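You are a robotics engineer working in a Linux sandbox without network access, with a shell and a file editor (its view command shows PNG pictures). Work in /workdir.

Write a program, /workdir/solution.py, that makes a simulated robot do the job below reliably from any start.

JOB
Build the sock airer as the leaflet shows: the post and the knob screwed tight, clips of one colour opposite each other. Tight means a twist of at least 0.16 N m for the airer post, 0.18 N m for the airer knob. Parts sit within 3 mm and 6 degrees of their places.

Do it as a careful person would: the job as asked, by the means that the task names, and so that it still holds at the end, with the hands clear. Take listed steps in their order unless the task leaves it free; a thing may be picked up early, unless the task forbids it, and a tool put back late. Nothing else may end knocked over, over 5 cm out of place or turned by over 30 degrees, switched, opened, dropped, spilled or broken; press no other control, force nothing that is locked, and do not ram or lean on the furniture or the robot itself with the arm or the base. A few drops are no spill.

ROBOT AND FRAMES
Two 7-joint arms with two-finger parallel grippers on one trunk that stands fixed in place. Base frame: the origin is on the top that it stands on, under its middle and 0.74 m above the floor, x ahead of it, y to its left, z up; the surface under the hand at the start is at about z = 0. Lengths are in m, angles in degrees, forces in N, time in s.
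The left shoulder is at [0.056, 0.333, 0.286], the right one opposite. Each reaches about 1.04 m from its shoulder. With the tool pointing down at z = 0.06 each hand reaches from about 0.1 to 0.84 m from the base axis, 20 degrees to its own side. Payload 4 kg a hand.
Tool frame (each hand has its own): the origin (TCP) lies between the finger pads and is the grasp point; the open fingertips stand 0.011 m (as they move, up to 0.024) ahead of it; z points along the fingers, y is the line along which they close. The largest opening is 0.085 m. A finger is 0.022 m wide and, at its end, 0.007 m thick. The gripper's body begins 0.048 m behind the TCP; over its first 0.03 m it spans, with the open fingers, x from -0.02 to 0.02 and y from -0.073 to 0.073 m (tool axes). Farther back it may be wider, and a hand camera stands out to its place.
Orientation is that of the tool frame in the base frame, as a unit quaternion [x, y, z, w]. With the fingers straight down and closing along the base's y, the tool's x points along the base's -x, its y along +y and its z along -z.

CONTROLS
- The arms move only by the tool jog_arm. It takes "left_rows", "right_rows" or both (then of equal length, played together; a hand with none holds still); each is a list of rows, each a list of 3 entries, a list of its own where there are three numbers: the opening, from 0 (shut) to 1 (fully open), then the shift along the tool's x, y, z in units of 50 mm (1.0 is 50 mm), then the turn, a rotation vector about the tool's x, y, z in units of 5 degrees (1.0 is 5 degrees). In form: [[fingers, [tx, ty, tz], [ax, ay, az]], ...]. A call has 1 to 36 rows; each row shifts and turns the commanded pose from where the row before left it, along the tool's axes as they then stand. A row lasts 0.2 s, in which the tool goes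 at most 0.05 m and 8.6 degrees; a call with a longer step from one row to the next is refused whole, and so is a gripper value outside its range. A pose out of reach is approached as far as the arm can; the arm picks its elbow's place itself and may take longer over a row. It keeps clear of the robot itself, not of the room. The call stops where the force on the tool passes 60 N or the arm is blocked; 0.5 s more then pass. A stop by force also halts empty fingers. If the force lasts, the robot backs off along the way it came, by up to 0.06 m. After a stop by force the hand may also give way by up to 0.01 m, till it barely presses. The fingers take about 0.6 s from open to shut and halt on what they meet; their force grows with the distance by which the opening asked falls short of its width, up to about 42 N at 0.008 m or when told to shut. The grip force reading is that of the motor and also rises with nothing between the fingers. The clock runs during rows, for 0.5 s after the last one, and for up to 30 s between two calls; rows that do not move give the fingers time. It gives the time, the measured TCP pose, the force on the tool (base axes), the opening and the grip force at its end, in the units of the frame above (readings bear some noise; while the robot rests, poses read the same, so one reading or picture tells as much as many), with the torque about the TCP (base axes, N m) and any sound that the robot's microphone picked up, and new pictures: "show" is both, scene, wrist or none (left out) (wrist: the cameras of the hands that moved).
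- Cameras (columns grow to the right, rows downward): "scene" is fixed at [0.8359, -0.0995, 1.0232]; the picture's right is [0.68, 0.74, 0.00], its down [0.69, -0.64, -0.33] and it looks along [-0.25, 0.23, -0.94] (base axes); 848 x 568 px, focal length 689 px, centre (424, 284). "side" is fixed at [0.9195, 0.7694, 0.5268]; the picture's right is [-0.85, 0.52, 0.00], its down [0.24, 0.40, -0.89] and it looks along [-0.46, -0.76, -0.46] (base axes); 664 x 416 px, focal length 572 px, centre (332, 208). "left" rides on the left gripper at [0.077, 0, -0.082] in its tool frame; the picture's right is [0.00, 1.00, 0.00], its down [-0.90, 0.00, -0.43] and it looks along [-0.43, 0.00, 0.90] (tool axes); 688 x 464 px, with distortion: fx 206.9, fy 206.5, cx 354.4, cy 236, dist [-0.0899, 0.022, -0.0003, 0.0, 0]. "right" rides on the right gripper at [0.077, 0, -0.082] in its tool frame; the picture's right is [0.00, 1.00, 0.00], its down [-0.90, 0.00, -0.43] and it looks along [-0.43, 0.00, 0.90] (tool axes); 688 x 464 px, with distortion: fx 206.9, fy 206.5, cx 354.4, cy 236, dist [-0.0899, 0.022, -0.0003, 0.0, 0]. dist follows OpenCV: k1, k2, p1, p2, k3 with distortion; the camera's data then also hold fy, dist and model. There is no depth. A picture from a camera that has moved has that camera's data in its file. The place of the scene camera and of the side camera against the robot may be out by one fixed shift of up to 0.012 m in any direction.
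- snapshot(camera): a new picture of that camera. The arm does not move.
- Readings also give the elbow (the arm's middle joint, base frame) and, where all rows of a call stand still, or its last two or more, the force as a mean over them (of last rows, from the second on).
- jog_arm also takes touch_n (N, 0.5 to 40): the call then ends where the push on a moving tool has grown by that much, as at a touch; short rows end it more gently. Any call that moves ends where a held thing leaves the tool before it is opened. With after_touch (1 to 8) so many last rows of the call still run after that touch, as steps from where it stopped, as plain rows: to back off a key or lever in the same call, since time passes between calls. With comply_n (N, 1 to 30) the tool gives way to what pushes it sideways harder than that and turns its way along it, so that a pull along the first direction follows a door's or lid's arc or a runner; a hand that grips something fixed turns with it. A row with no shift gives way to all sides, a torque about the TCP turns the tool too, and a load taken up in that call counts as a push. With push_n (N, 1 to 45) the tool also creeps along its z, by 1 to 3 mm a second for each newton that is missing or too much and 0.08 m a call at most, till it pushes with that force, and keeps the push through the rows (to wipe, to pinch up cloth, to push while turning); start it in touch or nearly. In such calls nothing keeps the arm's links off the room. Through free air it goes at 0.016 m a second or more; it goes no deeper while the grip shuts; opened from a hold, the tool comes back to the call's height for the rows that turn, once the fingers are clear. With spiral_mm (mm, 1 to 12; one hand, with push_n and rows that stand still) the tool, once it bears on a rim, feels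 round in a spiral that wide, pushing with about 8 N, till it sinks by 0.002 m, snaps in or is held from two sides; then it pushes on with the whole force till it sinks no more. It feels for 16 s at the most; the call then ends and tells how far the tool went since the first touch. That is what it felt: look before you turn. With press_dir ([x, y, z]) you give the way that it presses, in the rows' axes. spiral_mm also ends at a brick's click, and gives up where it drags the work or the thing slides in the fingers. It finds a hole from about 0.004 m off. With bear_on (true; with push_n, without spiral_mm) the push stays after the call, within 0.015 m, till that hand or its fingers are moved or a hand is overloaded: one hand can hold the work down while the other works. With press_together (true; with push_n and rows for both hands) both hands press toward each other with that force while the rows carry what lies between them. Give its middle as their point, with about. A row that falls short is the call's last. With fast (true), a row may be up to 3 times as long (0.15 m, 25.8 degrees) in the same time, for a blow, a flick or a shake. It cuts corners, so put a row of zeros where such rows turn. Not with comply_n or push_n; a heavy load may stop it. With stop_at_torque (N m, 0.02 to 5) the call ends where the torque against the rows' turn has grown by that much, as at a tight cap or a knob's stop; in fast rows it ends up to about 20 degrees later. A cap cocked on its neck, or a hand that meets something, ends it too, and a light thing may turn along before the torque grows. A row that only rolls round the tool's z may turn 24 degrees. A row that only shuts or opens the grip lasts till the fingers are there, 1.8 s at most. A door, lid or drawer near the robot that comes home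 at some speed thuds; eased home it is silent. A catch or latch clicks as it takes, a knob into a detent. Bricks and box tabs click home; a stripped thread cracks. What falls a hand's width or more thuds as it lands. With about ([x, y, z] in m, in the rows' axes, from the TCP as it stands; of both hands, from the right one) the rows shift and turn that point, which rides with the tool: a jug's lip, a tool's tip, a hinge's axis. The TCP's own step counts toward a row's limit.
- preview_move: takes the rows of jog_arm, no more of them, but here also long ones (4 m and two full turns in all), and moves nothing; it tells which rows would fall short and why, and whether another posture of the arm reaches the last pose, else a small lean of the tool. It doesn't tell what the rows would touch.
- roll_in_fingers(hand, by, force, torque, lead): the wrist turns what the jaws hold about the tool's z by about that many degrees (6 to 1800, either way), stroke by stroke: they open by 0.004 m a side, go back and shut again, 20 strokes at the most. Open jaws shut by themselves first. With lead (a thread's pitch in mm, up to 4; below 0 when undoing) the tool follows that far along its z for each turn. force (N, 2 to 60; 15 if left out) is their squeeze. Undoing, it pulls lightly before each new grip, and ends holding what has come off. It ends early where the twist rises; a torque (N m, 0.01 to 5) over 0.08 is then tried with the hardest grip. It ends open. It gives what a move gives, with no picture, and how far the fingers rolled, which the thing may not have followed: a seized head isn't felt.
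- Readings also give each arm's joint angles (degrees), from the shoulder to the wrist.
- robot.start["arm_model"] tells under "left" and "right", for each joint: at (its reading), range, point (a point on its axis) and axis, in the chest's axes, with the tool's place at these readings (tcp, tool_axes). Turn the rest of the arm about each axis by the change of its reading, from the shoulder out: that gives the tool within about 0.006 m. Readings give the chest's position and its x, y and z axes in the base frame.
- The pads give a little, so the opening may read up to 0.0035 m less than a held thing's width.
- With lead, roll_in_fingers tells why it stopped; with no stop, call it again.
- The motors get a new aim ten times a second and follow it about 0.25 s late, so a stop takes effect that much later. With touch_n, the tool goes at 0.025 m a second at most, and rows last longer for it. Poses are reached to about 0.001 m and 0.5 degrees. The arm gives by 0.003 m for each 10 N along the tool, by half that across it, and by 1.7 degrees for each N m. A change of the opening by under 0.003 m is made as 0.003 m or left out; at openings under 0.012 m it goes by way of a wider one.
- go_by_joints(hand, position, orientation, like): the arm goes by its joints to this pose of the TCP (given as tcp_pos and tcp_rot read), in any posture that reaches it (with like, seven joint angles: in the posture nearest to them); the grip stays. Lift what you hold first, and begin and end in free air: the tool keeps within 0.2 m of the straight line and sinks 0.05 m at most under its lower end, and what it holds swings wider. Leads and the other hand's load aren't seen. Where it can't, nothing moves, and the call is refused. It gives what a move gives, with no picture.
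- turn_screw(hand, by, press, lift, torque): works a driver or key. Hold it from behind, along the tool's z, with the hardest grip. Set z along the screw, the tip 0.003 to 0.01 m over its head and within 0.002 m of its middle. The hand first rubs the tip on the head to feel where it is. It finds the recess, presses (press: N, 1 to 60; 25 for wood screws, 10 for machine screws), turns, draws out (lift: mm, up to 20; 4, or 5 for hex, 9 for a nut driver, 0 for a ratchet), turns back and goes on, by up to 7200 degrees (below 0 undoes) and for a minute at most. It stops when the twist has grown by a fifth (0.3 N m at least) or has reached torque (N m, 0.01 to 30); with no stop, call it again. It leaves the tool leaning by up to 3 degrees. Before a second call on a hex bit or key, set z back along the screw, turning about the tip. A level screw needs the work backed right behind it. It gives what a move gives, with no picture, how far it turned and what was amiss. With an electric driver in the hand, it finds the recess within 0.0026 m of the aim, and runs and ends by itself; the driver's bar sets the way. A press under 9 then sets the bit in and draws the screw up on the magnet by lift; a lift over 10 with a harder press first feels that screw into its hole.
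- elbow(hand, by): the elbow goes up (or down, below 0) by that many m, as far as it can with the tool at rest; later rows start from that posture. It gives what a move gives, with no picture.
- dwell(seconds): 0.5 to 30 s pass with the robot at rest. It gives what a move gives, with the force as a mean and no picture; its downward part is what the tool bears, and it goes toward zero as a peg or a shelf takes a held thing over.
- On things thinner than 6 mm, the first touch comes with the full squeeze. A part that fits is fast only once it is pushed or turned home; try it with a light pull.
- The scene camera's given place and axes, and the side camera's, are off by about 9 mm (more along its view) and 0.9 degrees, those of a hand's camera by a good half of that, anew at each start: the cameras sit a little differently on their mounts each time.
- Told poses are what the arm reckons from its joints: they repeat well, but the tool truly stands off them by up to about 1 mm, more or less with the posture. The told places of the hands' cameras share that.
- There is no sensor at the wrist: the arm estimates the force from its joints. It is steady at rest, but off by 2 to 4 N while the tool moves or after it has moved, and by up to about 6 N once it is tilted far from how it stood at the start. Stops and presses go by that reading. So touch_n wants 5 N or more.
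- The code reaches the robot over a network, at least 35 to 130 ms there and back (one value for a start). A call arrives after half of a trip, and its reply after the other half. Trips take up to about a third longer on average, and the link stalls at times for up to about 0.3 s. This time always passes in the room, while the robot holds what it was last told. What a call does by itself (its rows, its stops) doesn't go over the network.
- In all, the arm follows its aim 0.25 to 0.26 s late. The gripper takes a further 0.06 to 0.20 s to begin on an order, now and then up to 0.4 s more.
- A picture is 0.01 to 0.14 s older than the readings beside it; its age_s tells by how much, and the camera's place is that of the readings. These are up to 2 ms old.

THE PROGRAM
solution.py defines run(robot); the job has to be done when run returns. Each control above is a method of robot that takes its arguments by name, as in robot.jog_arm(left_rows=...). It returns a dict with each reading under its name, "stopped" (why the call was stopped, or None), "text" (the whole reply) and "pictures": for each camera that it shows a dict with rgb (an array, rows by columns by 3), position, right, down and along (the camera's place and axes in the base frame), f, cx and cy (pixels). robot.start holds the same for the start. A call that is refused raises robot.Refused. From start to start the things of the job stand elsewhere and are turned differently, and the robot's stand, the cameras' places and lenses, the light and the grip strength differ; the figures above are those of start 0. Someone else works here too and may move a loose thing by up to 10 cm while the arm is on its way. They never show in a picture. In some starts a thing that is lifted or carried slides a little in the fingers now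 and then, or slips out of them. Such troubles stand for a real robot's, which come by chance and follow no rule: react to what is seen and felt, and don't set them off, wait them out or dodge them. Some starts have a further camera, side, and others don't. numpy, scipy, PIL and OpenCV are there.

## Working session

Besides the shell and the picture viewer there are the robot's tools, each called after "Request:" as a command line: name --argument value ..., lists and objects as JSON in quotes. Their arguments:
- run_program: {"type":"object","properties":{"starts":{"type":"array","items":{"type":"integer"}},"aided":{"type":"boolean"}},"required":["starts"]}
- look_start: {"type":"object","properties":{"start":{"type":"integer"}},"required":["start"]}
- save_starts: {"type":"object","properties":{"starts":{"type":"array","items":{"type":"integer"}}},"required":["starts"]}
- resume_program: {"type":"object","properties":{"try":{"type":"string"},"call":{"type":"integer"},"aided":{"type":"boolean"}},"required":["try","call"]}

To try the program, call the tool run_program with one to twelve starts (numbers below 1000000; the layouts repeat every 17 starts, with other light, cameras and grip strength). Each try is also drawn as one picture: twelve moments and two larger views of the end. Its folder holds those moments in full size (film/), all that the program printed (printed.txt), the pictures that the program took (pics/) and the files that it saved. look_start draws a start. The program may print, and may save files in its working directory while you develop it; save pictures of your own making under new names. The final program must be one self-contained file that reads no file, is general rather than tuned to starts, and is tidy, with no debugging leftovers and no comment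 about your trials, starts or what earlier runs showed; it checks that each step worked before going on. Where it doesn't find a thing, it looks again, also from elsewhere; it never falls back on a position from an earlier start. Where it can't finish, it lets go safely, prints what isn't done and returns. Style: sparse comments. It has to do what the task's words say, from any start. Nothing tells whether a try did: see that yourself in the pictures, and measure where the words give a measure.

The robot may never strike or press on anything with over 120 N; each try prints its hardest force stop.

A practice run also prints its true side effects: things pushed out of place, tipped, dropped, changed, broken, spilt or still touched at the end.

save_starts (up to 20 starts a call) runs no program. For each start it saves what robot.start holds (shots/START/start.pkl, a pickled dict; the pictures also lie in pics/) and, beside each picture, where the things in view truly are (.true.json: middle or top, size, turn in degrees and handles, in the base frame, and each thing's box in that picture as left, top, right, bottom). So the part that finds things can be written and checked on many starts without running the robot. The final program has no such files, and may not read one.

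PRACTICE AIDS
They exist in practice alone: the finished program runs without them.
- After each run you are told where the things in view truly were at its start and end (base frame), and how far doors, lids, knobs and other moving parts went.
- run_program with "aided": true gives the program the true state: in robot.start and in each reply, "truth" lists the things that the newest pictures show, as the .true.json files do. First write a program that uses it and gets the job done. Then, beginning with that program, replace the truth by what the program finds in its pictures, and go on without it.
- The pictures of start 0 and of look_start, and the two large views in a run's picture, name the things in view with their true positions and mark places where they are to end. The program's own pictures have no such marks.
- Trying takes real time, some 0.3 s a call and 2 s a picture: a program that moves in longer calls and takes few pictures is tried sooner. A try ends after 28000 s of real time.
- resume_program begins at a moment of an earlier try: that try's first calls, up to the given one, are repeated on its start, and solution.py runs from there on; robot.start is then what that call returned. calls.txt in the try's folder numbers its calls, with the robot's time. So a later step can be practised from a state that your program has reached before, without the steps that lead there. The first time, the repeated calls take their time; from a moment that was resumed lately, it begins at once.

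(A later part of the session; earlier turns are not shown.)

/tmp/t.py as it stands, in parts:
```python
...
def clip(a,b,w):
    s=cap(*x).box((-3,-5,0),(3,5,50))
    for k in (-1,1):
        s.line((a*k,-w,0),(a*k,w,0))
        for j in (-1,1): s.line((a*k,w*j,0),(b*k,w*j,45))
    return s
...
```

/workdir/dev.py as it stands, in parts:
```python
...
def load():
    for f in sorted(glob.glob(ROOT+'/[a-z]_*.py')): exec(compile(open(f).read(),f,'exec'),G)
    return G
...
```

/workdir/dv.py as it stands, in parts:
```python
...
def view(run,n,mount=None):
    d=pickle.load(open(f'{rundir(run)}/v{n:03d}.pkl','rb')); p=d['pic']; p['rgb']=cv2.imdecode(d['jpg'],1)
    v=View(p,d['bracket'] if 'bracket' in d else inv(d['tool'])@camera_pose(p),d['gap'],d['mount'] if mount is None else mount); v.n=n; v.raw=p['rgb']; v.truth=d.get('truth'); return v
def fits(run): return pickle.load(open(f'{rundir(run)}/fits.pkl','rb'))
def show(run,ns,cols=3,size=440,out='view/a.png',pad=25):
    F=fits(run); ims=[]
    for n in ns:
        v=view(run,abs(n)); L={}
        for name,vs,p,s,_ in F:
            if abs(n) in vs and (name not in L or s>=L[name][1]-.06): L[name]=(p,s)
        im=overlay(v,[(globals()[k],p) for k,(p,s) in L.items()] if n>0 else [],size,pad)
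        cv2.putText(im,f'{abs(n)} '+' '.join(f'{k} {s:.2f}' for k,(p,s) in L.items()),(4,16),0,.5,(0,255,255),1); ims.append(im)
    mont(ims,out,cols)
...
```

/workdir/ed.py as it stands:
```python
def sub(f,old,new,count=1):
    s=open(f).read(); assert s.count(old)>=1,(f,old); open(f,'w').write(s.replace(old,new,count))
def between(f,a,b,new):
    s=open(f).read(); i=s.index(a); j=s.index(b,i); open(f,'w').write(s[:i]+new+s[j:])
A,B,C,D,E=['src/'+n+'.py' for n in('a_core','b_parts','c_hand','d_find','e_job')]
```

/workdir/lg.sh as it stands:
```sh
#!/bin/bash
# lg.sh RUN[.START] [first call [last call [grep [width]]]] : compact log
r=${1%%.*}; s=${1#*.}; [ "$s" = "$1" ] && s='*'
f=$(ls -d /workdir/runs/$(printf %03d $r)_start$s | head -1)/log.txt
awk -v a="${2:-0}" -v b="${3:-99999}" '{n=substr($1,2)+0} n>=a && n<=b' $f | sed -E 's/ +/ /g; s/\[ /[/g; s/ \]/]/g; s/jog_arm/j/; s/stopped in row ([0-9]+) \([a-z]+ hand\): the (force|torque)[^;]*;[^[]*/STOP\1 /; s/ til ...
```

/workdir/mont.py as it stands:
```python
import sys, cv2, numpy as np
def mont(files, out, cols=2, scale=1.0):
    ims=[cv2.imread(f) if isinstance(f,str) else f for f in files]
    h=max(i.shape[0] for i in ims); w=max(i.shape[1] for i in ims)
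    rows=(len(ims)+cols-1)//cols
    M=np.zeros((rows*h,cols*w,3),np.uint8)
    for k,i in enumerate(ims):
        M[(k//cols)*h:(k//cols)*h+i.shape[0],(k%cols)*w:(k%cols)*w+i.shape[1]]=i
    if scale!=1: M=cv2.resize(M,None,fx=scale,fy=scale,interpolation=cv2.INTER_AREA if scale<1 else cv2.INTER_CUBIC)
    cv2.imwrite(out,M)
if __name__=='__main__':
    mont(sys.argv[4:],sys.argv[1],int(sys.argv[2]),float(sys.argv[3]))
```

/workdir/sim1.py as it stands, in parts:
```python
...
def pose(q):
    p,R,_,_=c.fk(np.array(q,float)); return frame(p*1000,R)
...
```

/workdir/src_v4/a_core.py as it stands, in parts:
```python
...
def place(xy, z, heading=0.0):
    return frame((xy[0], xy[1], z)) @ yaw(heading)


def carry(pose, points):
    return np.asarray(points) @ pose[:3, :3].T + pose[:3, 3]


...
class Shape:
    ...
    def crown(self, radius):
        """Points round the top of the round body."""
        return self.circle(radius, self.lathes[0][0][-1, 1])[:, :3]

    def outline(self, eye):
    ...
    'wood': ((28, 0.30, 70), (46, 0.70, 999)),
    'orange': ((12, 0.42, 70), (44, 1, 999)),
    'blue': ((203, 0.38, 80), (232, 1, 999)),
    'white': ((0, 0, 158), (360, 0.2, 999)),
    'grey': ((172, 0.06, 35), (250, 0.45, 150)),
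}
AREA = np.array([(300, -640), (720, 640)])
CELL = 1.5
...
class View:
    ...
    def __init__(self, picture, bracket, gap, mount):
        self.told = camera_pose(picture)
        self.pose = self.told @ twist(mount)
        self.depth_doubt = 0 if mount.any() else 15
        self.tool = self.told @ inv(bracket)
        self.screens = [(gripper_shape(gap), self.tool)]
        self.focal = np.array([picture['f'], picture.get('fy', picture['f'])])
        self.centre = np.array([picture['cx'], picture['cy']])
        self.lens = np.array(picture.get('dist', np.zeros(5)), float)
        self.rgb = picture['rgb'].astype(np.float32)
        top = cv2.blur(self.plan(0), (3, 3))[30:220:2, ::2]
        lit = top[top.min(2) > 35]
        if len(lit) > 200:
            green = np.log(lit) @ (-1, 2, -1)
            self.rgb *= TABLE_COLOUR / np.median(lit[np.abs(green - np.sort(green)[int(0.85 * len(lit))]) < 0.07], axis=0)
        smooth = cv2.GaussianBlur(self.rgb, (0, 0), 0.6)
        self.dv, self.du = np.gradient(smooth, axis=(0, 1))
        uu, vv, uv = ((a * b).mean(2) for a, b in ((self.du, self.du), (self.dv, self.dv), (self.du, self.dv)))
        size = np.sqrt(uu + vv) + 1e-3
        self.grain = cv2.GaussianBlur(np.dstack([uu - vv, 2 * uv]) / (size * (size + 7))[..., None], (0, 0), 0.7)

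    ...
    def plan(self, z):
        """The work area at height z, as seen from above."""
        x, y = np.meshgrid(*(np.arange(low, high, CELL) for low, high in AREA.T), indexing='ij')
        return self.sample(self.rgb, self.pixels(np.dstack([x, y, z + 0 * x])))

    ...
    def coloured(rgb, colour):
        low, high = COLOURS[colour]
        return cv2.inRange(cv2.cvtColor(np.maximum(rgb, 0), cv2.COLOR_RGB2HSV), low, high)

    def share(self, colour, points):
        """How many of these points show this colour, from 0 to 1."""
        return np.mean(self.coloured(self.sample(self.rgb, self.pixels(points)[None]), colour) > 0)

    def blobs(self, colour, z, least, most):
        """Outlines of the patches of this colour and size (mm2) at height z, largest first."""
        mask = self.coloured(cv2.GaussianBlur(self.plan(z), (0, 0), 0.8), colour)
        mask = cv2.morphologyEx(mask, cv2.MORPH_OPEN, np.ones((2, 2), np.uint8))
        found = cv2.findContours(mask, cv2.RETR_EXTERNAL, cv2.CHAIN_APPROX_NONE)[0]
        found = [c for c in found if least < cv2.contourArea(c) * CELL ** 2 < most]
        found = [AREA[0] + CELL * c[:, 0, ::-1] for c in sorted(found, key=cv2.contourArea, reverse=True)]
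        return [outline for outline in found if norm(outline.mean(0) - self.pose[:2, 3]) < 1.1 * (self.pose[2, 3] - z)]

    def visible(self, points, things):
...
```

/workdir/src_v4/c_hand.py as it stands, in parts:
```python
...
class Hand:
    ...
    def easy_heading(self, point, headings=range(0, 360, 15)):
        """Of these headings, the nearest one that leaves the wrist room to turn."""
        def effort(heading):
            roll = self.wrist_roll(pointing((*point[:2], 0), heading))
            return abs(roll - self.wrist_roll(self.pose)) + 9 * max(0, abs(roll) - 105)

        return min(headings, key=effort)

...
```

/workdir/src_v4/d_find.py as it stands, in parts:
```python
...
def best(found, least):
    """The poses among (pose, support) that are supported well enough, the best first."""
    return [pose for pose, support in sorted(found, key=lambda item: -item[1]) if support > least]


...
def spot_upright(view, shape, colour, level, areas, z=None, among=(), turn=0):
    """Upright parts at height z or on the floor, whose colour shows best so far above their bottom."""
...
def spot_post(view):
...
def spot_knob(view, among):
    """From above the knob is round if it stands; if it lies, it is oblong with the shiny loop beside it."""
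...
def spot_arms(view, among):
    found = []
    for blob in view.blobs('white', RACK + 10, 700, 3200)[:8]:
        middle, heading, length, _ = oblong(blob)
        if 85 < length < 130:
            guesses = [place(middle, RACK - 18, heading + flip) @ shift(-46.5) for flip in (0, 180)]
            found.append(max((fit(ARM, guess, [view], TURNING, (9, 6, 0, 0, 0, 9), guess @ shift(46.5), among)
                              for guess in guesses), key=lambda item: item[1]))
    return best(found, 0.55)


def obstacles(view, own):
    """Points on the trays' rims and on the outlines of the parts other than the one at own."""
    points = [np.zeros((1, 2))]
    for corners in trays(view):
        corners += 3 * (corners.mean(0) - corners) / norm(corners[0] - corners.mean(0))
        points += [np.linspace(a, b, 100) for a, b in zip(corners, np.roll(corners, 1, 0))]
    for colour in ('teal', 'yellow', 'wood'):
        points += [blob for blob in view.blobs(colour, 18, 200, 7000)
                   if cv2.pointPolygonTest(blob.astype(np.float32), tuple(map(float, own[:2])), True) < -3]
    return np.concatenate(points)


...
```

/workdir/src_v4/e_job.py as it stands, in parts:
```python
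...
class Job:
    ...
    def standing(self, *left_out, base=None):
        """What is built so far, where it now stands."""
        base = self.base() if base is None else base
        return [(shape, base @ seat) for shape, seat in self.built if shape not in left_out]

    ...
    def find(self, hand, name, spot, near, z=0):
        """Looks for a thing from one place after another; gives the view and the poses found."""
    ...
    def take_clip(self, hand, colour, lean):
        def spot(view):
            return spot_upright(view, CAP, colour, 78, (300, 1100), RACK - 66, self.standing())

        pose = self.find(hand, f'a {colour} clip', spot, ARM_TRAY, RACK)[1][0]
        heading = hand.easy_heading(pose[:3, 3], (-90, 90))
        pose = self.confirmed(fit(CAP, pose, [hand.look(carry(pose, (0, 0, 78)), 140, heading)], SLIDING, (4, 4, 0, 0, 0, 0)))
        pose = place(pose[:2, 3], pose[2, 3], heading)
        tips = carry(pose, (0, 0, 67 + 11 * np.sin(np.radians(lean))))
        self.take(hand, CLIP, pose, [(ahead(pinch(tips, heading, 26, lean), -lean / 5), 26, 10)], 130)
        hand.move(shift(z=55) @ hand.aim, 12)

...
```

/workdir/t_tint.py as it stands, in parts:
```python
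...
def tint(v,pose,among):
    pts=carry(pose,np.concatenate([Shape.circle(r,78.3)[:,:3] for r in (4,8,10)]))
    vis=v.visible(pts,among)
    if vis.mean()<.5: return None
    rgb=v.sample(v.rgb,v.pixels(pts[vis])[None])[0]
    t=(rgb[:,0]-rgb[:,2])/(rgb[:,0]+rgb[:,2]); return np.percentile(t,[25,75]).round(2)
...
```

```bash
cd /workdir && python3 - <<'E'
from ed import *
sub(A,"""    'orange': ((12, 0.42, 70), (44, 1, 999)),
    'blue': ((203, 0.38, 80), (232, 1, 999)),
""","")
sub(A,"""AREA = np.array""","""TINTS = {'orange': (1, 0, -1), 'blue': (-1, 0, 1)}  # what is left of the caps' colours even in glare
AREA = np.array""")
sub(A,"""            self.rgb *= TABLE_COLOUR / np.median(lit[np.abs(green - np.sort(green)[int(0.85 * len(lit))]) < 0.07], axis=0)
""","""            self.rgb *= TABLE_COLOUR / np.median(lit[np.abs(green - np.sort(green)[int(0.85 * len(lit))]) < 0.07], axis=0)
        glare = np.clip((picture['rgb'].astype(np.float32) - 240) / 12, 0, 1)
        self.rgb += glare * (self.rgb.max(2, keepdims=True) - self.rgb)
""")
sub(A,"""        low, high = COLOURS[colour]
        return cv2.inRange(cv2.cvtColor(np.maximum(rgb, 0), cv2.COLOR_RGB2HSV), low, high)
""","""        if colour in TINTS:
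            return rgb @ TINTS[colour] > 26
        return cv2.inRange(cv2.cvtColor(np.maximum(rgb, 0), cv2.COLOR_RGB2HSV), *COLOURS[colour])
""")
sub(A,"""        return [outline for outline in found if norm(outline.mean(0) - self.pose[:2, 3]) < 1.1 * (self.pose[2, 3] - z)]
""","""        return [outline for outline in found if self.overlooks(outline.mean(0), z)]

    def overlooks(self, xy, z):
        return norm(xy - self.pose[:2, 3]) < 1.1 * (self.pose[2, 3] - z)
""")
sub(D,"""def obstacles(view, own):""","""def spot_clips(view, colour, among):
    \"\"\"In the grey rack, the caps stand out as discs of their tint.\"\"\"
    radius = CELL * np.hypot(*np.mgrid[-14:15, -14:15])
    disc, ring = radius < 11, np.abs(radius - 17.5) < 2.5
    contrast = cv2.filter2D(view.plan(RACK + 12) @ TINTS[colour], -1, disc / disc.sum() - ring / ring.sum())
    peaks = AREA[0] + CELL * np.argwhere((contrast > 22) & (contrast == cv2.dilate(contrast, np.ones((21, 21)))))
    guesses = [place(peak, RACK - 66) for peak in peaks if view.overlooks(peak, RACK)]
    guesses = [guess for guess in guesses if view.share('grey', carry(guess, CAP.crown(18))) > 0.3
               and view.share(colour, carry(guess, CAP.crown(8.5))) > 0.7]
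    return best([fit(CAP, guess, [view], SLIDING, (4, 4, 0, 0, 0, 0), among=among) for guess in guesses], 0.5)


def obstacles(view, own):""")
between(E,"        def spot(view):\n            return spot_upright(view, CAP","        heading = hand.easy_heading(pose[:3, 3], (-90, 90))",
"""        pose = self.find(hand, f'the {colour} clip', lambda view: spot_clips(view, colour, self.standing()), ARM_TRAY, RACK)[1][0]
""")
E
cat > t_spot.py <<'E'
from dv import *
I=pickle.load(open('index.pkl','rb'))
def ev(what,name,spot,sel,mid,tol=6):
    n=miss=false=none=0
    for i in I:
        if not sel(i): continue
        v=view(i['run'],i['n']); T=[c for nm,c,_ in i['truth'] if nm==name and c[2]<100]
        if not T: continue
        P=[carry(p,mid)[:2] for p in spot(v)]
        f=[p for p in P if min(norm(p-c[:2]) for c in T)>tol]; m=[c for c in T if not any(norm(p-c[:2])<=tol for p in P)]
        n+=1; miss+=bool(m); false+=bool(f); none+=len(m)==len(T)
        if f or len(m)==len(T): print('  ',what,i['run'],i['n'],'false',f,'missed',len(m),'of',len(T))
    print(what,'views',n,'some missed',miss,'none found',none,'false',false)
high=lambda i:abs(i['cam'][2]-312)<14
if 'clip' in sys.argv:
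  for col in('orange','blue'): ev(col,col+' sock clip',lambda v:spot_clips(v,col,[]),lambda i:i['side']=='left' and high(i) and i['cam'][1]>150 and 'clip' in i['step'],(0,0,0))
if 'arm' in sys.argv: ev('arm','airer arm',lambda v:spot_arms(v,[]),lambda i:i['side']=='left' and high(i) and i['cam'][1]>150 and 'arm' in i['step'],(46.5,0,0))
R=lambda i:i['side']=='right' and high(i) and i['cam'][1]<-150
if 'hub' in sys.argv: ev('hub','airer hub',spot_hub,R,(0,0,0),12)
if 'disc' in sys.argv: ev('disc','lock disc',spot_disc,R,(0,0,0),12)
if 'knob' in sys.argv: ev('knob','airer knob',lambda v:spot_knob(v,[]),lambda i:R(i) and 'finding' not in i['step'],(0,0,19),12)
if 'post' in sys.argv: ev('post','airer post',lambda v:spot_post(v)[:1],lambda i:R(i) and 'post' in i['step'],(0,0,72),12)
E
time python3 t_spot.py clip arm
```

```text
   orange 32.18 94 false [] missed 1 of 1
   orange 32.30 96 false [] missed 1 of 1
   orange 34.22 93 false [] missed 2 of 2
   orange 34.22 97 false [] missed 2 of 2
   orange 34.22 101 false [] missed 2 of 2
   orange 34.22 105 false [] missed 2 of 2
   orange 34.22 109 false [] missed 2 of 2
   orange 34.34 136 false [] missed 1 of 1
orange views 135 some missed 11 none found 8 false 0
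   blue 32.19 86 false [] missed 1 of 1
   blue 32.21 78 false [] missed 1 of 1
   blue 32.25 81 false [] missed 1 of 1
   blue 32.25 87 false [] missed 1 of 1
   blue 32.30 79 false [array([522.61, 528.89])] missed 0 of 2
   blue 32.30 96 false [] missed 1 of 1
   blue 33.23 96 false [] missed 1 of 1
   blue 33.27 86 false [] missed 1 of 1
   blue 33.27 93 false [] missed 1 of 1
   blue 34.22 97 false [] missed 1 of 1
   blue 34.22 101 false [] missed 1 of 1
   blue 34.22 105 false [] missed 1 of 1
   blue 34.22 109 false [] missed 1 of 1
   blue 34.22 113 false [] missed 1 of 1
   blue 34.24 90 false [] missed 1 of 1
   blue 34.24 97 false [] missed 1 of 1
   blue 34.26 94 false [] missed 1 of 1
   blue 34.34 116 false [] missed 1 of 1
   blue 34.38 87 false [] missed 1 of 1
   blue 34.38 91 false [] missed 1 of 1
blue views 105 some missed 26 none found 19 false 1
   arm 32.18 50 false [] missed 1 of 1
   arm 32.18 51 false [] missed 1 of 1
   arm 32.30 49 false [] missed 1 of 1
   arm 32.30 50 false [] missed 1 of 1
   arm 33.22 55 false [] missed 1 of 1
   arm 33.22 56 false [] missed 1 of 1
   arm 33.22 57 false [] missed 1 of 1
   arm 33.22 58 false [] missed 1 of 1
   arm 33.23 46 false [] missed 2 of 2
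   arm 33.29 52 false [] missed 2 of 2
   arm 33.33 49 false [] missed 2 of 2
   arm 33.47 57 false [] missed 1 of 1
   arm 33.47 58 false [] missed 1 of 1
   arm 34.24 40 false [array([340.3 , 189.15])] missed 0 of 3
   arm 34.31 54 false [] missed 1 of 1
   arm 34.31 55 false [] missed 1 of 1
   arm 34.34 34 false [] missed 4 of 4
   arm 34.34 38 false [] missed 4 of 4
   arm 34.34 42 false [] missed 4 of 4
   arm 34.34 46 false [] missed 4 of 4
   arm 34.34 50 false [] missed 4 of 4
   arm 34.34 54 false [] missed 4 of 4
   arm 34.34 78 false [] missed 1 of 1
arm views 150 some missed 38 none found 22 false 1
real	1m9.042s
user	1m9.261s
sys	0m1.538s
```

```bash
cd /workdir && cat > sv.py <<'E'
from dv import *
ims=[]
for a in sys.argv[1:]:
    r,n=a.split('/'); v=view(r,int(n)); im=np.clip(v.rgb*1.2,0,255).astype(np.uint8)[:,:,::-1].copy()
    cv2.putText(im,f'{a} {v.pose[:3,3].round()}',(4,20),0,.7,(0,255,255),2); ims.append(cv2.resize(im,None,fx=.72,fy=.72,interpolation=cv2.INTER_AREA))
mont(ims,'view/a.png',min(3,len(ims)))
E
python3 sv.py 32.19/86 32.30/79 33.27/86 34.38/87 34.24/90 34.24/40 33.23/46 34.34/34 32.18/50
```

```text
(no output)
```

View /workdir/view/a.png

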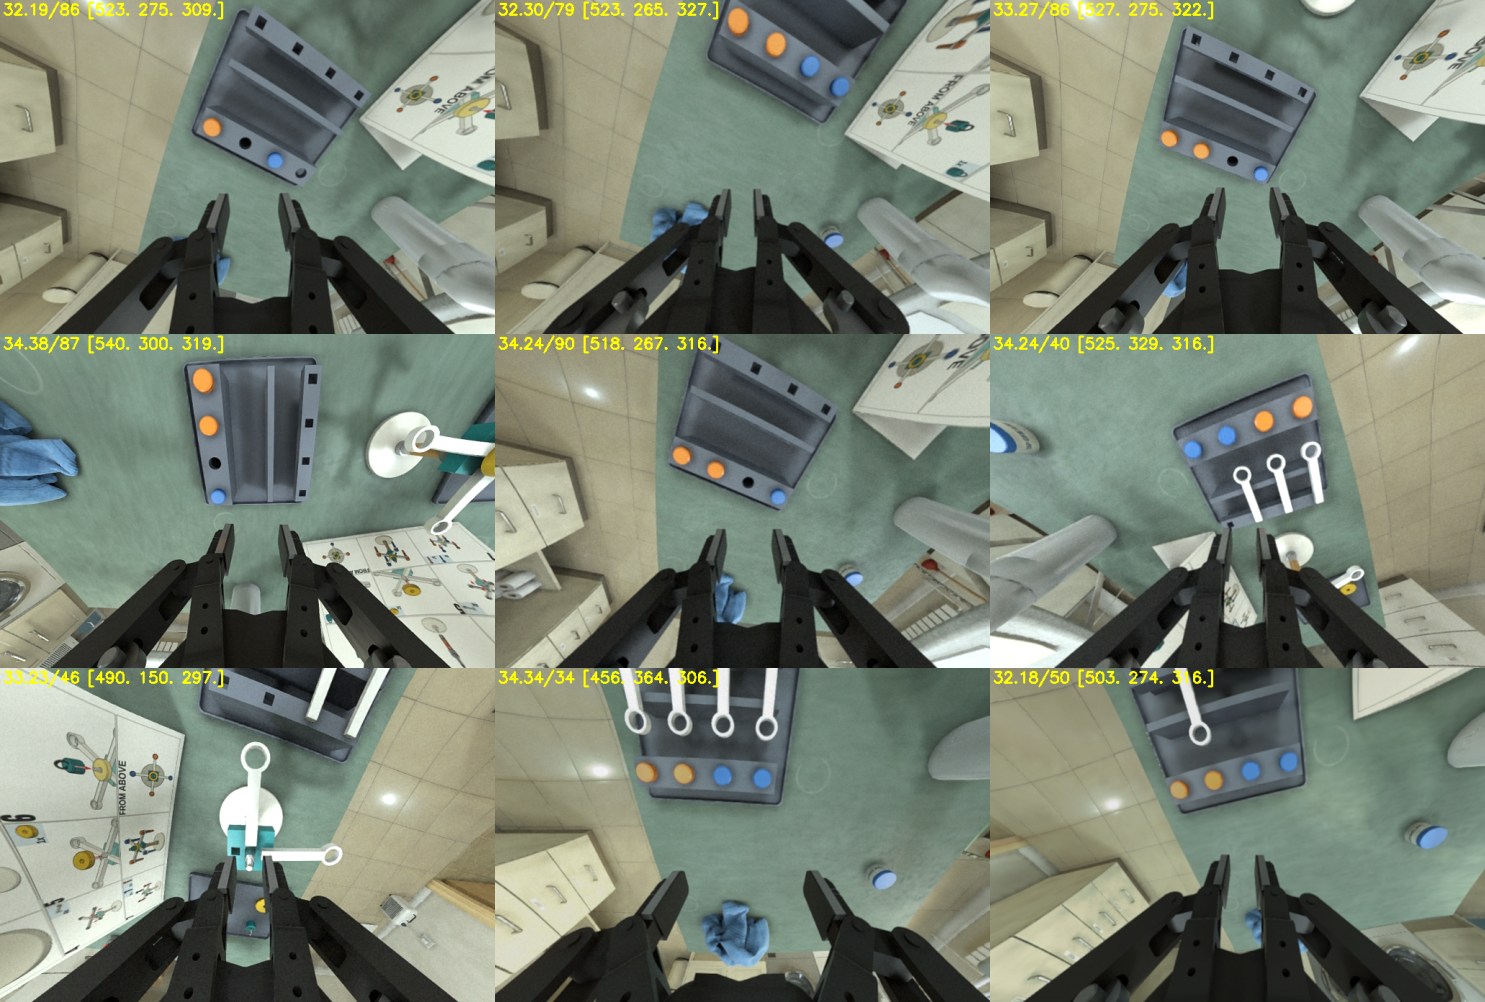

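```bash
cd /workdir && cat > t_c3.py <<'E'
from dv import *
for a in sys.argv[2:]:
    r,n=a.split('/'); view_=view(r,int(n)); colour=sys.argv[1]
    radius = CELL * np.hypot(*np.mgrid[-14:15, -14:15])
    disc, ring = radius < 11, np.abs(radius - 17.5) < 2.5
    contrast = cv2.filter2D(view_.plan(RACK + 12) @ TINTS[colour], -1, disc / disc.sum() - ring / ring.sum())
    for k in np.argwhere((contrast > 15) & (contrast == cv2.dilate(contrast, np.ones((21, 21))))):
        peak=AREA[0]+CELL*k
        if not view_.overlooks(peak,RACK): continue
        g=place(peak,RACK-66)
        print(a,peak,'c %.0f grey %.2f col %.2f'%(contrast[tuple(k)],view_.share('grey', carry(g, CAP.crown(18))),view_.share(colour, carry(g, CAP.crown(8.5)))),'sup %.2f'%fit(CAP, g, [view_], SLIDING, (4, 4, 0, 0, 0, 0))[1])
E
python3 t_c3.py blue 32.19/86 32.30/79 33.27/86 34.38/87 34.24/90; python3 t_c3.py orange 32.18/94 32.30/96 34.22/93 34.34/136; ./lg.sh 34.24 0 9999 'fit ARM \[40\]'
```

```text
32.19/86 [450.  339.5] c 84 grey 1.00 col 1.00 sup 0.45
32.19/86 [537. 347.] c 28 grey 0.69 col 0.00 sup 0.25
32.19/86 [580.5 329. ] c 26 grey 0.42 col 0.00 sup 0.36
32.30/79 [417. 179.] c 78 grey 0.86 col 1.00 sup 0.80
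32.30/79 [472.5 182. ] c 77 grey 1.00 col 1.00 sup 0.63
32.30/79 [499.5 504.5] c 34 grey 0.25 col 1.00 sup 0.39
32.30/79 [505.5 177.5] c 28 grey 0.78 col 0.00 sup 0.35
32.30/79 [505.5 195.5] c 27 grey 0.78 col 0.00 sup 0.22
32.30/79 [523.5 498.5] c 24 grey 0.19 col 1.00 sup 0.59
32.30/79 [523.5 534.5] c 23 grey 0.32 col 1.00 sup 0.62
32.30/79 [555.  186.5] c 38 grey 0.64 col 0.00 sup 0.36
32.30/79 [558. 536.] c 18 grey 0.35 col 0.97 sup 0.74
32.30/79 [594.  210.5] c 26 grey 0.51 col 0.00 sup 0.30
32.30/79 [606.  189.5] c 27 grey 0.21 col 0.00 sup 0.20
33.27/86 [442.5 365. ] c 81 grey 1.00 col 1.00 sup 0.40
33.27/86 [528. 380.] c 29 grey 0.51 col 0.00 sup 0.23
33.27/86 [579. 380.] c 39 grey 0.62 col 0.00 sup 0.25
33.27/86 [621.  363.5] c 27 grey 0.35 col 0.00 sup 0.28
34.38/87 [442.5 365. ] c 87 grey 0.85 col 1.00 sup 0.10
34.38/87 [529.5 375.5] c 35 grey 0.69 col 0.00 sup 0.23
34.38/87 [540.   33.5] c 15 grey 0.00 col 0.00 sup 0.45
34.38/87 [579.  372.5] c 45 grey 0.65 col 0.00 sup 0.25
34.38/87 [619.5 353. ] c 33 grey 0.47 col 0.00 sup 0.27
34.38/87 [627. 386.] c 30 grey 0.17 col 0.00 sup 0.32
34.24/90 [447. 350.] c 77 grey 1.00 col 1.00 sup 0.36
34.24/90 [535.5 341. ] c 28 grey 0.72 col 0.00 sup 0.25
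34.24/90 [583.5 329. ] c 38 grey 0.57 col 0.00 sup 0.25
34.24/90 [615. 299.] c 29 grey 0.44 col 0.00 sup 0.37
34.24/90 [636.  324.5] c 30 grey 0.17 col 0.00 sup 0.24
32.18/94 [460.5 588.5] c 20 grey 0.26 col 0.00 sup 0.00
32.18/94 [483.  543.5] c 17 grey 0.11 col 0.00 sup 0.22
32.18/94 [531. 575.] c 20 grey 0.22 col 0.00 sup 0.28
32.30/96 [457.5 588.5] c 15 grey 0.10 col 0.00 sup 0.00
32.30/96 [462. 551.] c 22 grey 0.14 col 0.00 sup 0.79
32.30/96 [483. 503.] c 19 grey 0.07 col 0.00 sup 0.18
32.30/96 [532.5 539. ] c 23 grey 0.17 col 0.00 sup 0.38
34.22/93 [304.5 186.5] c 15 grey 0.03 col 0.18 sup 0.37
34.22/93 [544.5 374. ] c 58 grey 0.24 col 1.00 sup 0.24
34.34/136 [483.   93.5] c 36 grey 0.00 col 0.35 sup 0.41
34.34/136 [501.  174.5] c 48 grey 0.00 col 1.00 sup 0.40
34.34/136 [511.5  56. ] c 42 grey 0.00 col 0.32 sup 0.43
34.34/136 [637.5  51.5] c 27 grey 0.06 col 0.00 sup 0.26
34.34/136 [664.5  44. ] c 29 grey 0.01 col 0.00 sup 0.17
[194 t363 p40] fit ARM [40] 0.46 [289.62 173.2 56.] hd 17.22 d [-6.14 11.4 0. 0. 0. -3.82]
[194 t363 p40] fit ARM [40] 0.56 [384.53 203.51 55.99] hd -162.02 d [-0.32 -5.61 -0.01 0. 0. -3.06]
[194 t363 p40] fit ARM [40] 0.84 [586.65 176.57 55.95] hd 80.25 d [-2.09 9.29 -0.05 0. 0. -5.59]
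[194 t363 p40] fit ARM [40] 0.44 [601.18 264.38 56.06] hd -99.47 d [6.45 -1.16 0.06 0. 0. -5.32]
[194 t363 p40] fit ARM [40] 0.81 [531.44 186.4 56.05] hd 80.41 d [-1.36 8.32 0.05 0. 0. -4.49]
[194 t363 p40] fit ARM [40] 0.48 [546.09 273.6 56.06] hd -99.75 d [6.2 -1.48 0.06 0. 0. -4.64]
[194 t363 p40] fit ARM [40] 0.85 [476.52 195.92 56.06] hd 80.37 d [-0.86 7.78 0.06 0. 0. -4.43]
[194 t363 p40] fit ARM [40] 0.53 [491.31 282.83 56.06] hd -99.64 d [5.97 -0.92 0.06 0. 0. -4.45]
```

```bash
cd /workdir && python3 - <<'E'
from ed import *
between(D,"def spot_clips","def obstacles(view, own):",'''def spot_clips(view, colour):
    """In the grey rack, the caps stand out as discs of their tint."""
    radius = CELL * np.hypot(*np.mgrid[-14:15, -14:15])
    disc, ring = radius < 11, np.abs(radius - 17.5) < 2.5
    contrast = cv2.filter2D(view.plan(RACK + 9) @ TINTS[colour], -1, disc / disc.sum() - ring / ring.sum())
    found = [(place(AREA[0] + CELL * peak, RACK - 66), contrast[tuple(peak)])
             for peak in np.argwhere(contrast == cv2.dilate(contrast, np.ones((21, 21))))]
    return [pose for pose in best(found, 36) if view.overlooks(pose[:2, 3], RACK)
            and view.share(colour, carry(pose, CAP.crown(6))) > 0.7 and view.share('grey', carry(pose, CAP.crown(19))) > 0.3]


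''')
sub(E,"spot_clips(view, colour, self.standing())","spot_clips(view, colour)")
sub(E,"140, heading)], SLIDING, (4, 4, 0, 0, 0, 0)))","140, heading)], SLIDING, (7, 7, 0, 0, 0, 0)))")
E
sed -i 's/spot_clips(v,col,\[\])/spot_clips(v,col)/' t_spot.py; python3 t_spot.py clip; cat runs/03[234]_*/log.txt | grep -E "fit ARM \[[0-9]+\] [01]\.[0-9]+ \[ *[-0-9.]+ +[-0-9.]+ +5[56]\." | awk '{for(i=1;i<=NF;i++) if($i=="ARM"){print substr($(i+2),1,3)}}' | sort | uniq -c | tr '\n' ' '
```

```text
   orange 32.18 94 false [] missed 1 of 1
   orange 32.30 96 false [] missed 1 of 1
   orange 34.22 93 false [] missed 2 of 2
   orange 34.22 95 false [array([604.5, 380. ])] missed 1 of 2
   orange 34.22 97 false [array([547.5, 377. ])] missed 2 of 2
   orange 34.22 99 false [array([604.5, 380. ])] missed 1 of 2
   orange 34.22 101 false [array([547.5, 377. ])] missed 2 of 2
   orange 34.22 103 false [array([604.5, 380. ])] missed 1 of 2
   orange 34.22 104 false [array([601.5, 383. ])] missed 1 of 2
   orange 34.22 105 false [array([547.5, 375.5])] missed 2 of 2
   orange 34.22 107 false [array([604.5, 380. ])] missed 1 of 2
   orange 34.22 109 false [array([547.5, 375.5])] missed 2 of 2
   orange 34.22 111 false [array([604.5, 380. ])] missed 1 of 2
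   orange 34.22 112 false [array([601.5, 383. ])] missed 1 of 2
   orange 34.22 113 false [array([547.5, 375.5])] missed 2 of 2
   orange 34.34 116 false [array([546. , 363.5])] missed 2 of 2
   orange 34.34 136 false [] missed 1 of 1
   orange 34.38 91 false [array([516., -76.])] missed 0 of 1
orange views 135 some missed 18 none found 10 false 14
   blue 32.30 95 false [array([523.5, 503. ])] missed 0 of 1
   blue 32.30 96 false [] missed 1 of 1
   blue 32.32 79 false [] missed 1 of 1
   blue 32.32 86 false [] missed 1 of 1
   blue 34.22 93 false [] missed 1 of 1
   blue 34.22 97 false [] missed 1 of 1
   blue 34.22 101 false [] missed 1 of 1
   blue 34.22 105 false [] missed 1 of 1
   blue 34.22 109 false [] missed 1 of 1
   blue 34.22 113 false [] missed 1 of 1
   blue 34.34 116 false [] missed 1 of 1
   blue 34.37 82 false [array([510., 536.])] missed 0 of 2
   blue 34.38 91 false [array([645., -85.]), array([490.5, -88. ])] missed 1 of 1
blue views 105 some missed 12 none found 11 false 3
      3 0.0      11 0.1      14 0.2      13 0.3      48 0.4     193 0.5      18 0.6      34 0.7      96 0.8     277 0.9       1 1.0 
```

```bash
cd /workdir && time python3 t_spot.py hub disc knob post | cut -c1-150 | tail -60
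```

```text
   knob 33.31 24 false [] missed 1 of 1
   knob 33.31 26 false [] missed 1 of 1
   knob 33.31 29 false [] missed 1 of 1
   knob 33.31 30 false [] missed 1 of 1
   knob 33.31 32 false [] missed 1 of 1
   knob 33.33 65 false [array([ 584.04, -200.14])] missed 1 of 1
   knob 33.47 67 false [] missed 1 of 1
   knob 34.28 17 false [] missed 1 of 1
   knob 34.31 70 false [array([410.82, -66.47])] missed 0 of 1
   knob 34.36 87 false [array([511.52,  40.82])] missed 0 of 1
   knob 34.36 93 false [array([511.11,  40.83])] missed 0 of 1
knob views 188 some missed 14 none found 14 false 4
   post 33.24 9 false [] missed 1 of 1
   post 33.31 17 false [] missed 1 of 1
   post 33.31 18 false [] missed 1 of 1
   post 33.31 19 false [] missed 1 of 1
   post 33.31 20 false [] missed 1 of 1
   post 33.31 23 false [] missed 1 of 1
   post 33.31 24 false [] missed 1 of 1
   post 33.31 25 false [] missed 1 of 1
   post 33.31 26 false [] missed 1 of 1
   post 33.31 29 false [] missed 1 of 1
   post 33.31 30 false [] missed 1 of 1
   post 33.31 31 false [] missed 1 of 1
   post 33.31 32 false [] missed 1 of 1
   post 33.34 20 false [] missed 1 of 1
   post 33.34 21 false [] missed 1 of 1
   post 33.34 22 false [] missed 1 of 1
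   post 33.34 23 false [] missed 1 of 1
   post 33.34 26 false [] missed 1 of 1
   post 33.34 27 false [] missed 1 of 1
   post 33.34 28 false [] missed 1 of 1
   post 33.34 29 false [] missed 1 of 1
   post 33.34 32 false [] missed 1 of 1
   post 33.34 33 false [] missed 1 of 1
   post 33.34 34 false [] missed 1 of 1
   post 33.34 35 false [] missed 1 of 1
   post 33.34 38 false [] missed 1 of 1
   post 33.34 39 false [] missed 1 of 1
   post 33.34 40 false [] missed 1 of 1
   post 33.34 41 false [] missed 1 of 1
   post 33.34 44 false [] missed 1 of 1
   post 33.34 45 false [] missed 1 of 1
   post 33.34 46 false [] missed 1 of 1
   post 33.34 47 false [] missed 1 of 1
   post 34.24 9 false [] missed 1 of 1
   post 34.28 26 false [] missed 1 of 1
   post 34.28 27 false [] missed 1 of 1
   post 34.28 28 false [] missed 1 of 1
   post 34.28 29 false [] missed 1 of 1
   post 34.28 33 false [] missed 1 of 1
   post 34.28 34 false [] missed 1 of 1
   post 34.28 35 false [] missed 1 of 1
   post 34.28 36 false [] missed 1 of 1
   post 34.28 40 false [] missed 1 of 1
   post 34.28 41 false [] missed 1 of 1
   post 34.28 42 false [] missed 1 of 1
   post 34.28 48 false [] missed 1 of 1
   post 34.41 9 false [] missed 1 of 1
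post views 81 some missed 47 none found 47 false 0
real	1m43.617s
user	1m41.890s
sys	0m4.187s
```

```bash
cd /workdir && sed -i 's/best(found, 36)/best(found, 44)/; s/    return best(found, 0.55)/    return best(found, 0.66)/' src/d_find.py && grep -n "STEP 10" runs/034_start36/log.txt && ./lg.sh 34.36 325 350 '.' 190 | head -60; grep -l "left the" runs/0*/log.txt; grep -h TROUBLE runs/03[234]*/log.txt | sed 's/.*TROUBLE //' | cut -c1-70| sort | uniq -c | sort -rn
```

```text
366:[307 t548 p61] STEP 10 setting the lock disc
[325 t573 p64] j r 5 [534.5 -224.8 50.8] F [0.2, 1.5, -1.0] Tz -0.19 w 52.50 q [16 42 6 97 -6 41 6] 
[326 t575 p64] j r 6 [534.1 -225.4 217.6] F [-0.3, 0.1, -0.6] Tz -0.06 w 52.50 q [17 28 7 86 -4 66 4] 
[327 t577 p64] j r 7 [414.5 -75.3 217.] F [1.4, 0.5, -0.1] Tz 0.01 w 52.50 q [31 22 -6 96 2 62 14] 
[329 t578 p65] fit DISC [65] 0.89 [414.23 -74.82 195.78] tilt 0.44 hd 38.68 d [0.21 -0.64 0.33 0.06 -0.21 -0.]
[329 t578 p65] fit HUB [65] 0.84 [461.11 -12.75 117.7] hd 6.85 d [-0.57 1.19 -0.3 0. 0. 0.]
[330 t580 p65] j r 5 [461.6 -12.8 215.9] F [-0.6, 0.1, -0.7] Tz -0.05 w 16.50 q [36 32 -4 80 2 69 12] stopped in row 5 (right hand): the held thing left the tool; the commanded pose is now t
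[330 t580 p65] NOTE TROUBLE the part has left the right hand
[333 t584 p65] j r 2 [461.6 -12.9 215.8] F [-0.4, 0.1, -0.4] Tz -0.03 w 12.00 q [36 32 -4 80 2 69 12] 
[334 t585 p65] j r 4 [461.4 -13.2 240.7] F [-0.6, 0.8, 0.2] Tz -0.07 w 12.00 q [36 31 -4 77 2 72 12] 
[335 t586 p65] j r 2 [461.5 -13.2 240.7] F [-0.6, 0.9, 0.1] Tz -0.06 w 12.00 q [36 31 -4 77 2 72 12] 
[336 t587 p65] j r 4 [407.8 -68.6 262.7] F [-1.1, 0.9, -0.9] Tz 0.00 w 12.00 q [34 20 -3 91 1 70 7] 
[338 t589 p66] fit HUB [66] 0.76 [461.43 -12.9 117.91] hd 6.84 d [0.3 -0.19 -0.09 0. 0. -0.02]
[338 t589 p66] fit HUB [66] 0.76 [461.43 -12.9 117.91] hd 6.84 d [0.3 -0.19 -0.09 0. 0. -0.02]
[338 t589 p66] fit HUB [66] 0.76 [461.43 -12.9 117.91] hd 6.84 d [0.3 -0.19 -0.09 0. 0. -0.02]
[338 t589 p66] fit HUB [66] 0.76 [461.43 -12.9 117.91] hd 6.84 d [0.3 -0.19 -0.09 0. 0. -0.02]
[338 t589 p66] fit DISC [66] 0.16 [461.64 -12.55 148.77] tilt 0.08 hd 6.84 d [0.25 0.32 0.07 -0.08 0.02 0.]
[338 t589 p66] NOTE sits 0.07 0.08 0.16
[339 t591 p66] j r 3 [458.2 -117.4 263.8] F [-0.6, 1.3, -0.4] Tz -0.13 w 12.00 q [27 22 -2 87 0 71 17] 
[341 t592 p67] fit HUB [67] 0.62 [462.97 -14.68 118.03] hd 6.89 d [1.32 -1.96 0.03 0. 0. 0.06]
[341 t592 p67] fit HUB [67] 0.62 [462.99 -14.7 118.04] hd 6.89 d [1.34 -1.97 0.04 0. 0. 0.05]
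[341 t592 p67] fit HUB [67] 0.62 [462.99 -14.7 118.04] hd 6.89 d [1.34 -1.97 0.04 0. 0. 0.05]
[341 t592 p67] fit HUB [67] 0.42 [390.11 0.87 118.16] hd 5.15 d [0.39 0.19 0.16 0. 0. -1.69]
[341 t592 p67] fit DISC [67] 0.16 [462.99 -14.71 148.2] tilt 0.17 hd 6.90 d [0.01 -0.03 -0.5 0.01 -0.17 0.]
[341 t592 p67] NOTE sits -0.50 0.17 0.16
[342 t594 p67] j r 6 [476. -301.5 264.3] F [0.5, 1.3, -0.7] Tz 0.00 w 12.00 q [8 17 6 94 -2 69 28] 
[343 t595 p67] j r 2 [476.3 -300.9 234.5] F [1.3, 0.7, -0.1] Tz 0.01 w 12.00 q [8 19 6 98 -2 64 28] 
[346 t598 p68] j r 4 [433.6 -218. 235.6] F [-0.5, 0.2, -1.0] Tz -0.07 w 12.00 q [16 16 0 102 0 62 28] 
[348 t599 p69] fit DISC [69] 0.33 [395.89 124.32 0.05] hd 0.00 d [4.27 6.18 0.05 0. 0. 0.]
[349 t601 p69] j r 6 [424.1 -382. 235.1] F [-0.2, 1.6, -1.1] Tz 0.07 w 12.00 q [0 12 11 106 -3 61 27] 
runs/032_start30/log.txt
runs/033_start31/log.txt
runs/034_start36/log.txt
     19 a orange clip is not in its eye
     17 a blue clip is not in its eye
     15 the left hand does not get where it should
     10 the post is nowhere to be seen
     10 the part does not sit in its place
      8 the fingers did not close on the part
      8 a orange clip is nowhere to be seen
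      6 the arms do not stay in line
      6 the airer is not where it was
      6 one of the orange clips is not in its eye
      6 go_by_joints was refused: it found no way there; nothing moved
      6 an arm is nowhere to be seen
      5 the lock disc is nowhere to be seen
      4 a part is not where it was
      2 the part has left the right hand
      2 the part does not go in
      2 the knob is not where it was
      1 the right hand was stopped: stopped in row 2 (right hand): the held th
```

```bash
cd /workdir && grep -B7 -A2 "left the" runs/032_start30/log.txt | sed -E 's/ +/ /g' | cut -c1-200; echo; grep -B8 -A2 "left the" runs/033_start31/log.txt | sed -E 's/ +/ /g'| cut -c1-200;  python3 sv.py 34.36/65 34.36/66 34.36/67
```

```text
[366 t642 p67] fit KNOB [67] 0.75 [559.99 -10.28 14.97] tilt 90.00 hd 177.71 d [ 0.03 2.5 6.8 -42.71 0. 0. ]
[366 t642 p67] fit KNOB [67] 0.72 [560.48 0.08 15.04] tilt 90.00 hd 178.17 d [-0.04 -6.33 9.02 1.83 0. -0. ]
[366 t642 p67] fit KNOB [67] 0.42 [563.79 -10.57 14.95] tilt 90.00 hd -153.40 d [ 0.05 6.09 10.03 18.4 0. -0. ]
[366 t642 p67] fit KNOB [67] 0.45 [555.12 -5.09 14.96] tilt 90.00 hd -98.56 d [ 0.04 -4.38 8.84 8.56 0. -0. ]
[366 t642 p67] fit KNOB [67] 0.56 [542.09 -6.27 14.98] tilt 90.00 hd -15.14 d [ 0.02 -12.32 -2.3 -29.86 0. 0. ]
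[367 t645 p67] jog_arm r 9 [505.1 33. 234.4] F [-0.9, -0.5, 0.2] Tz -0.16 w 67.50 q [ 42 40 6 63 -4 78 -82] 
[368 t647 p67] jog_arm r 6 [508.9 34.6 79.7] F [0.5, 1.6, 11.5] Tz 0.03 w 71.90 q [ 41 48 4 76 -4 55 -82] 
[369 t649 p67] jog_arm r 2 [503.2 31.8 69.9] F [-0.4, -0.9, 4.9] Tz 0.08 w 69.50 q [ 41 49 4 76 -4 55 -81] stopped in row 2 (right hand): the held thing left the tool; the commanded pose is now the me
[369 t649 p67] NOTE TROUBLE the right hand was stopped: stopped in row 2 (right hand): the held thing left the tool; the commanded pose is now the measured one
[372 t652 p67] jog_arm r 4 [503.4 32.6 93.6] F [0.0, 0.3, -0.5] Tz -0.18 w 67.50 q [ 41 47 4 75 -4 58 -81] 
[373 t654 p67] jog_arm r 5 [503.7 32.8 234.3] F [1.4, -1.2, 0.1] Tz -0.04 w 67.50 q [ 42 40 5 63 -4 78 -82] 

[63 t90 p14] fit POST [14] 0.71 [ 474.12 -120.9 47.2 ] tilt 0.10 hd 109.94 d [ 0.05 0. 0.05 0. -0.13 -0. ]
[63 t90 p14] fit POST [14] 0.71 [ 474.12 -120.9 47.2 ] tilt 0.10 hd 109.94 d [ 0.05 0. 0.05 0. -0.13 -0. ]
[63 t90 p14] fit FOOT [14] 0.49 [ 474.42 -120.21 0.21] tilt 0.00 hd 0.00 d [ 0.41 -0.21 0.21 0. 0. 0. ]
[63 t90 p14] fit FOOT [14] 0.49 [ 474.42 -120.21 0.21] tilt 0.00 hd 0.00 d [ 0.41 -0.21 0.21 0. 0. 0. ]
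[63 t90 p14] NOTE TROUBLE the airer is not where it was
[66 t94 p14] jog_arm r 4 [ 479.5 -135.1 112.3] F [-1.1, -3.6, -3.2] Tz -0.25 w 22.00 q [-15 63 -10 88 130 -82 -30] 
[67 t96 p14] jog_arm r 5 [ 479.3 -134.9 235.4] F [0.0, -4.6, -3.0] Tz -0.18 w 22.00 q [-16 50 -12 89 129 -89 -40] 
[68 t97 p14] jog_arm r 3 [ 479. -134.9 274.7] F [-1.1, -3.3, -3.7] Tz -0.30 w 22.00 q [-16 46 -12 88 128 -92 -44] 
[69 t99 p14] go_by_joints r 0 [ 581.1 -115.4 283.1] F [-1.9, -4.5, -0.3] Tz -0.27 w 0.00 q [-15 44 -11 86 116 -78 -42] stopped (right hand): the held thing left the tool; the commanded pose is now the
[70 t103 p14] go_by_joints r 0 [ 833.7 -343.7 385.4] F [-0.9, -3.1, -0.5] Tz 0.21 w 0.00 q [ -9 30 -8 86 63 -5 -21] heard: thud, thud
[71 t106 p14] go_by_joints r 0 [ 702.2 -442.6 346.4] F [0.2, -2.1, -0.2] Tz -0.02 w 0.00 q [ -4 23 -3 86 32 37 -12] 
[72 t109 p14] go_by_joints r 0 [ 478.6 -329. 328.3] F [1.0, -1.1, -0.5] Tz -0.14 w 0.00 q [ 0 15 -1 85 0 80 0] 
[73 t114 p14] jog_arm r 23 [ 531.1 -275.4 274. ] F [-1.6, -3.4, -0.9] Tz -0.25 w 0.00 q [-30 56 -18 66 -41 106 129] 
[73 t114 p14] NOTE TROUBLE the part has left the right hand
[76 t118 p14] jog_arm r 2 [ 531. -275.5 274.2] F [-1.6, -3.5, -0.8] Tz -0.23 w 12.00 q [-30 56 -18 66 -41 106 129] 
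[77 t121 p14] jog_arm r 11 [ 513.2 -186.4 275.5] F [-0.2, -1.5, 0.0] Tz -0.12 w 12.00 q [ 13 25 -6 81 3 75 100] 
```

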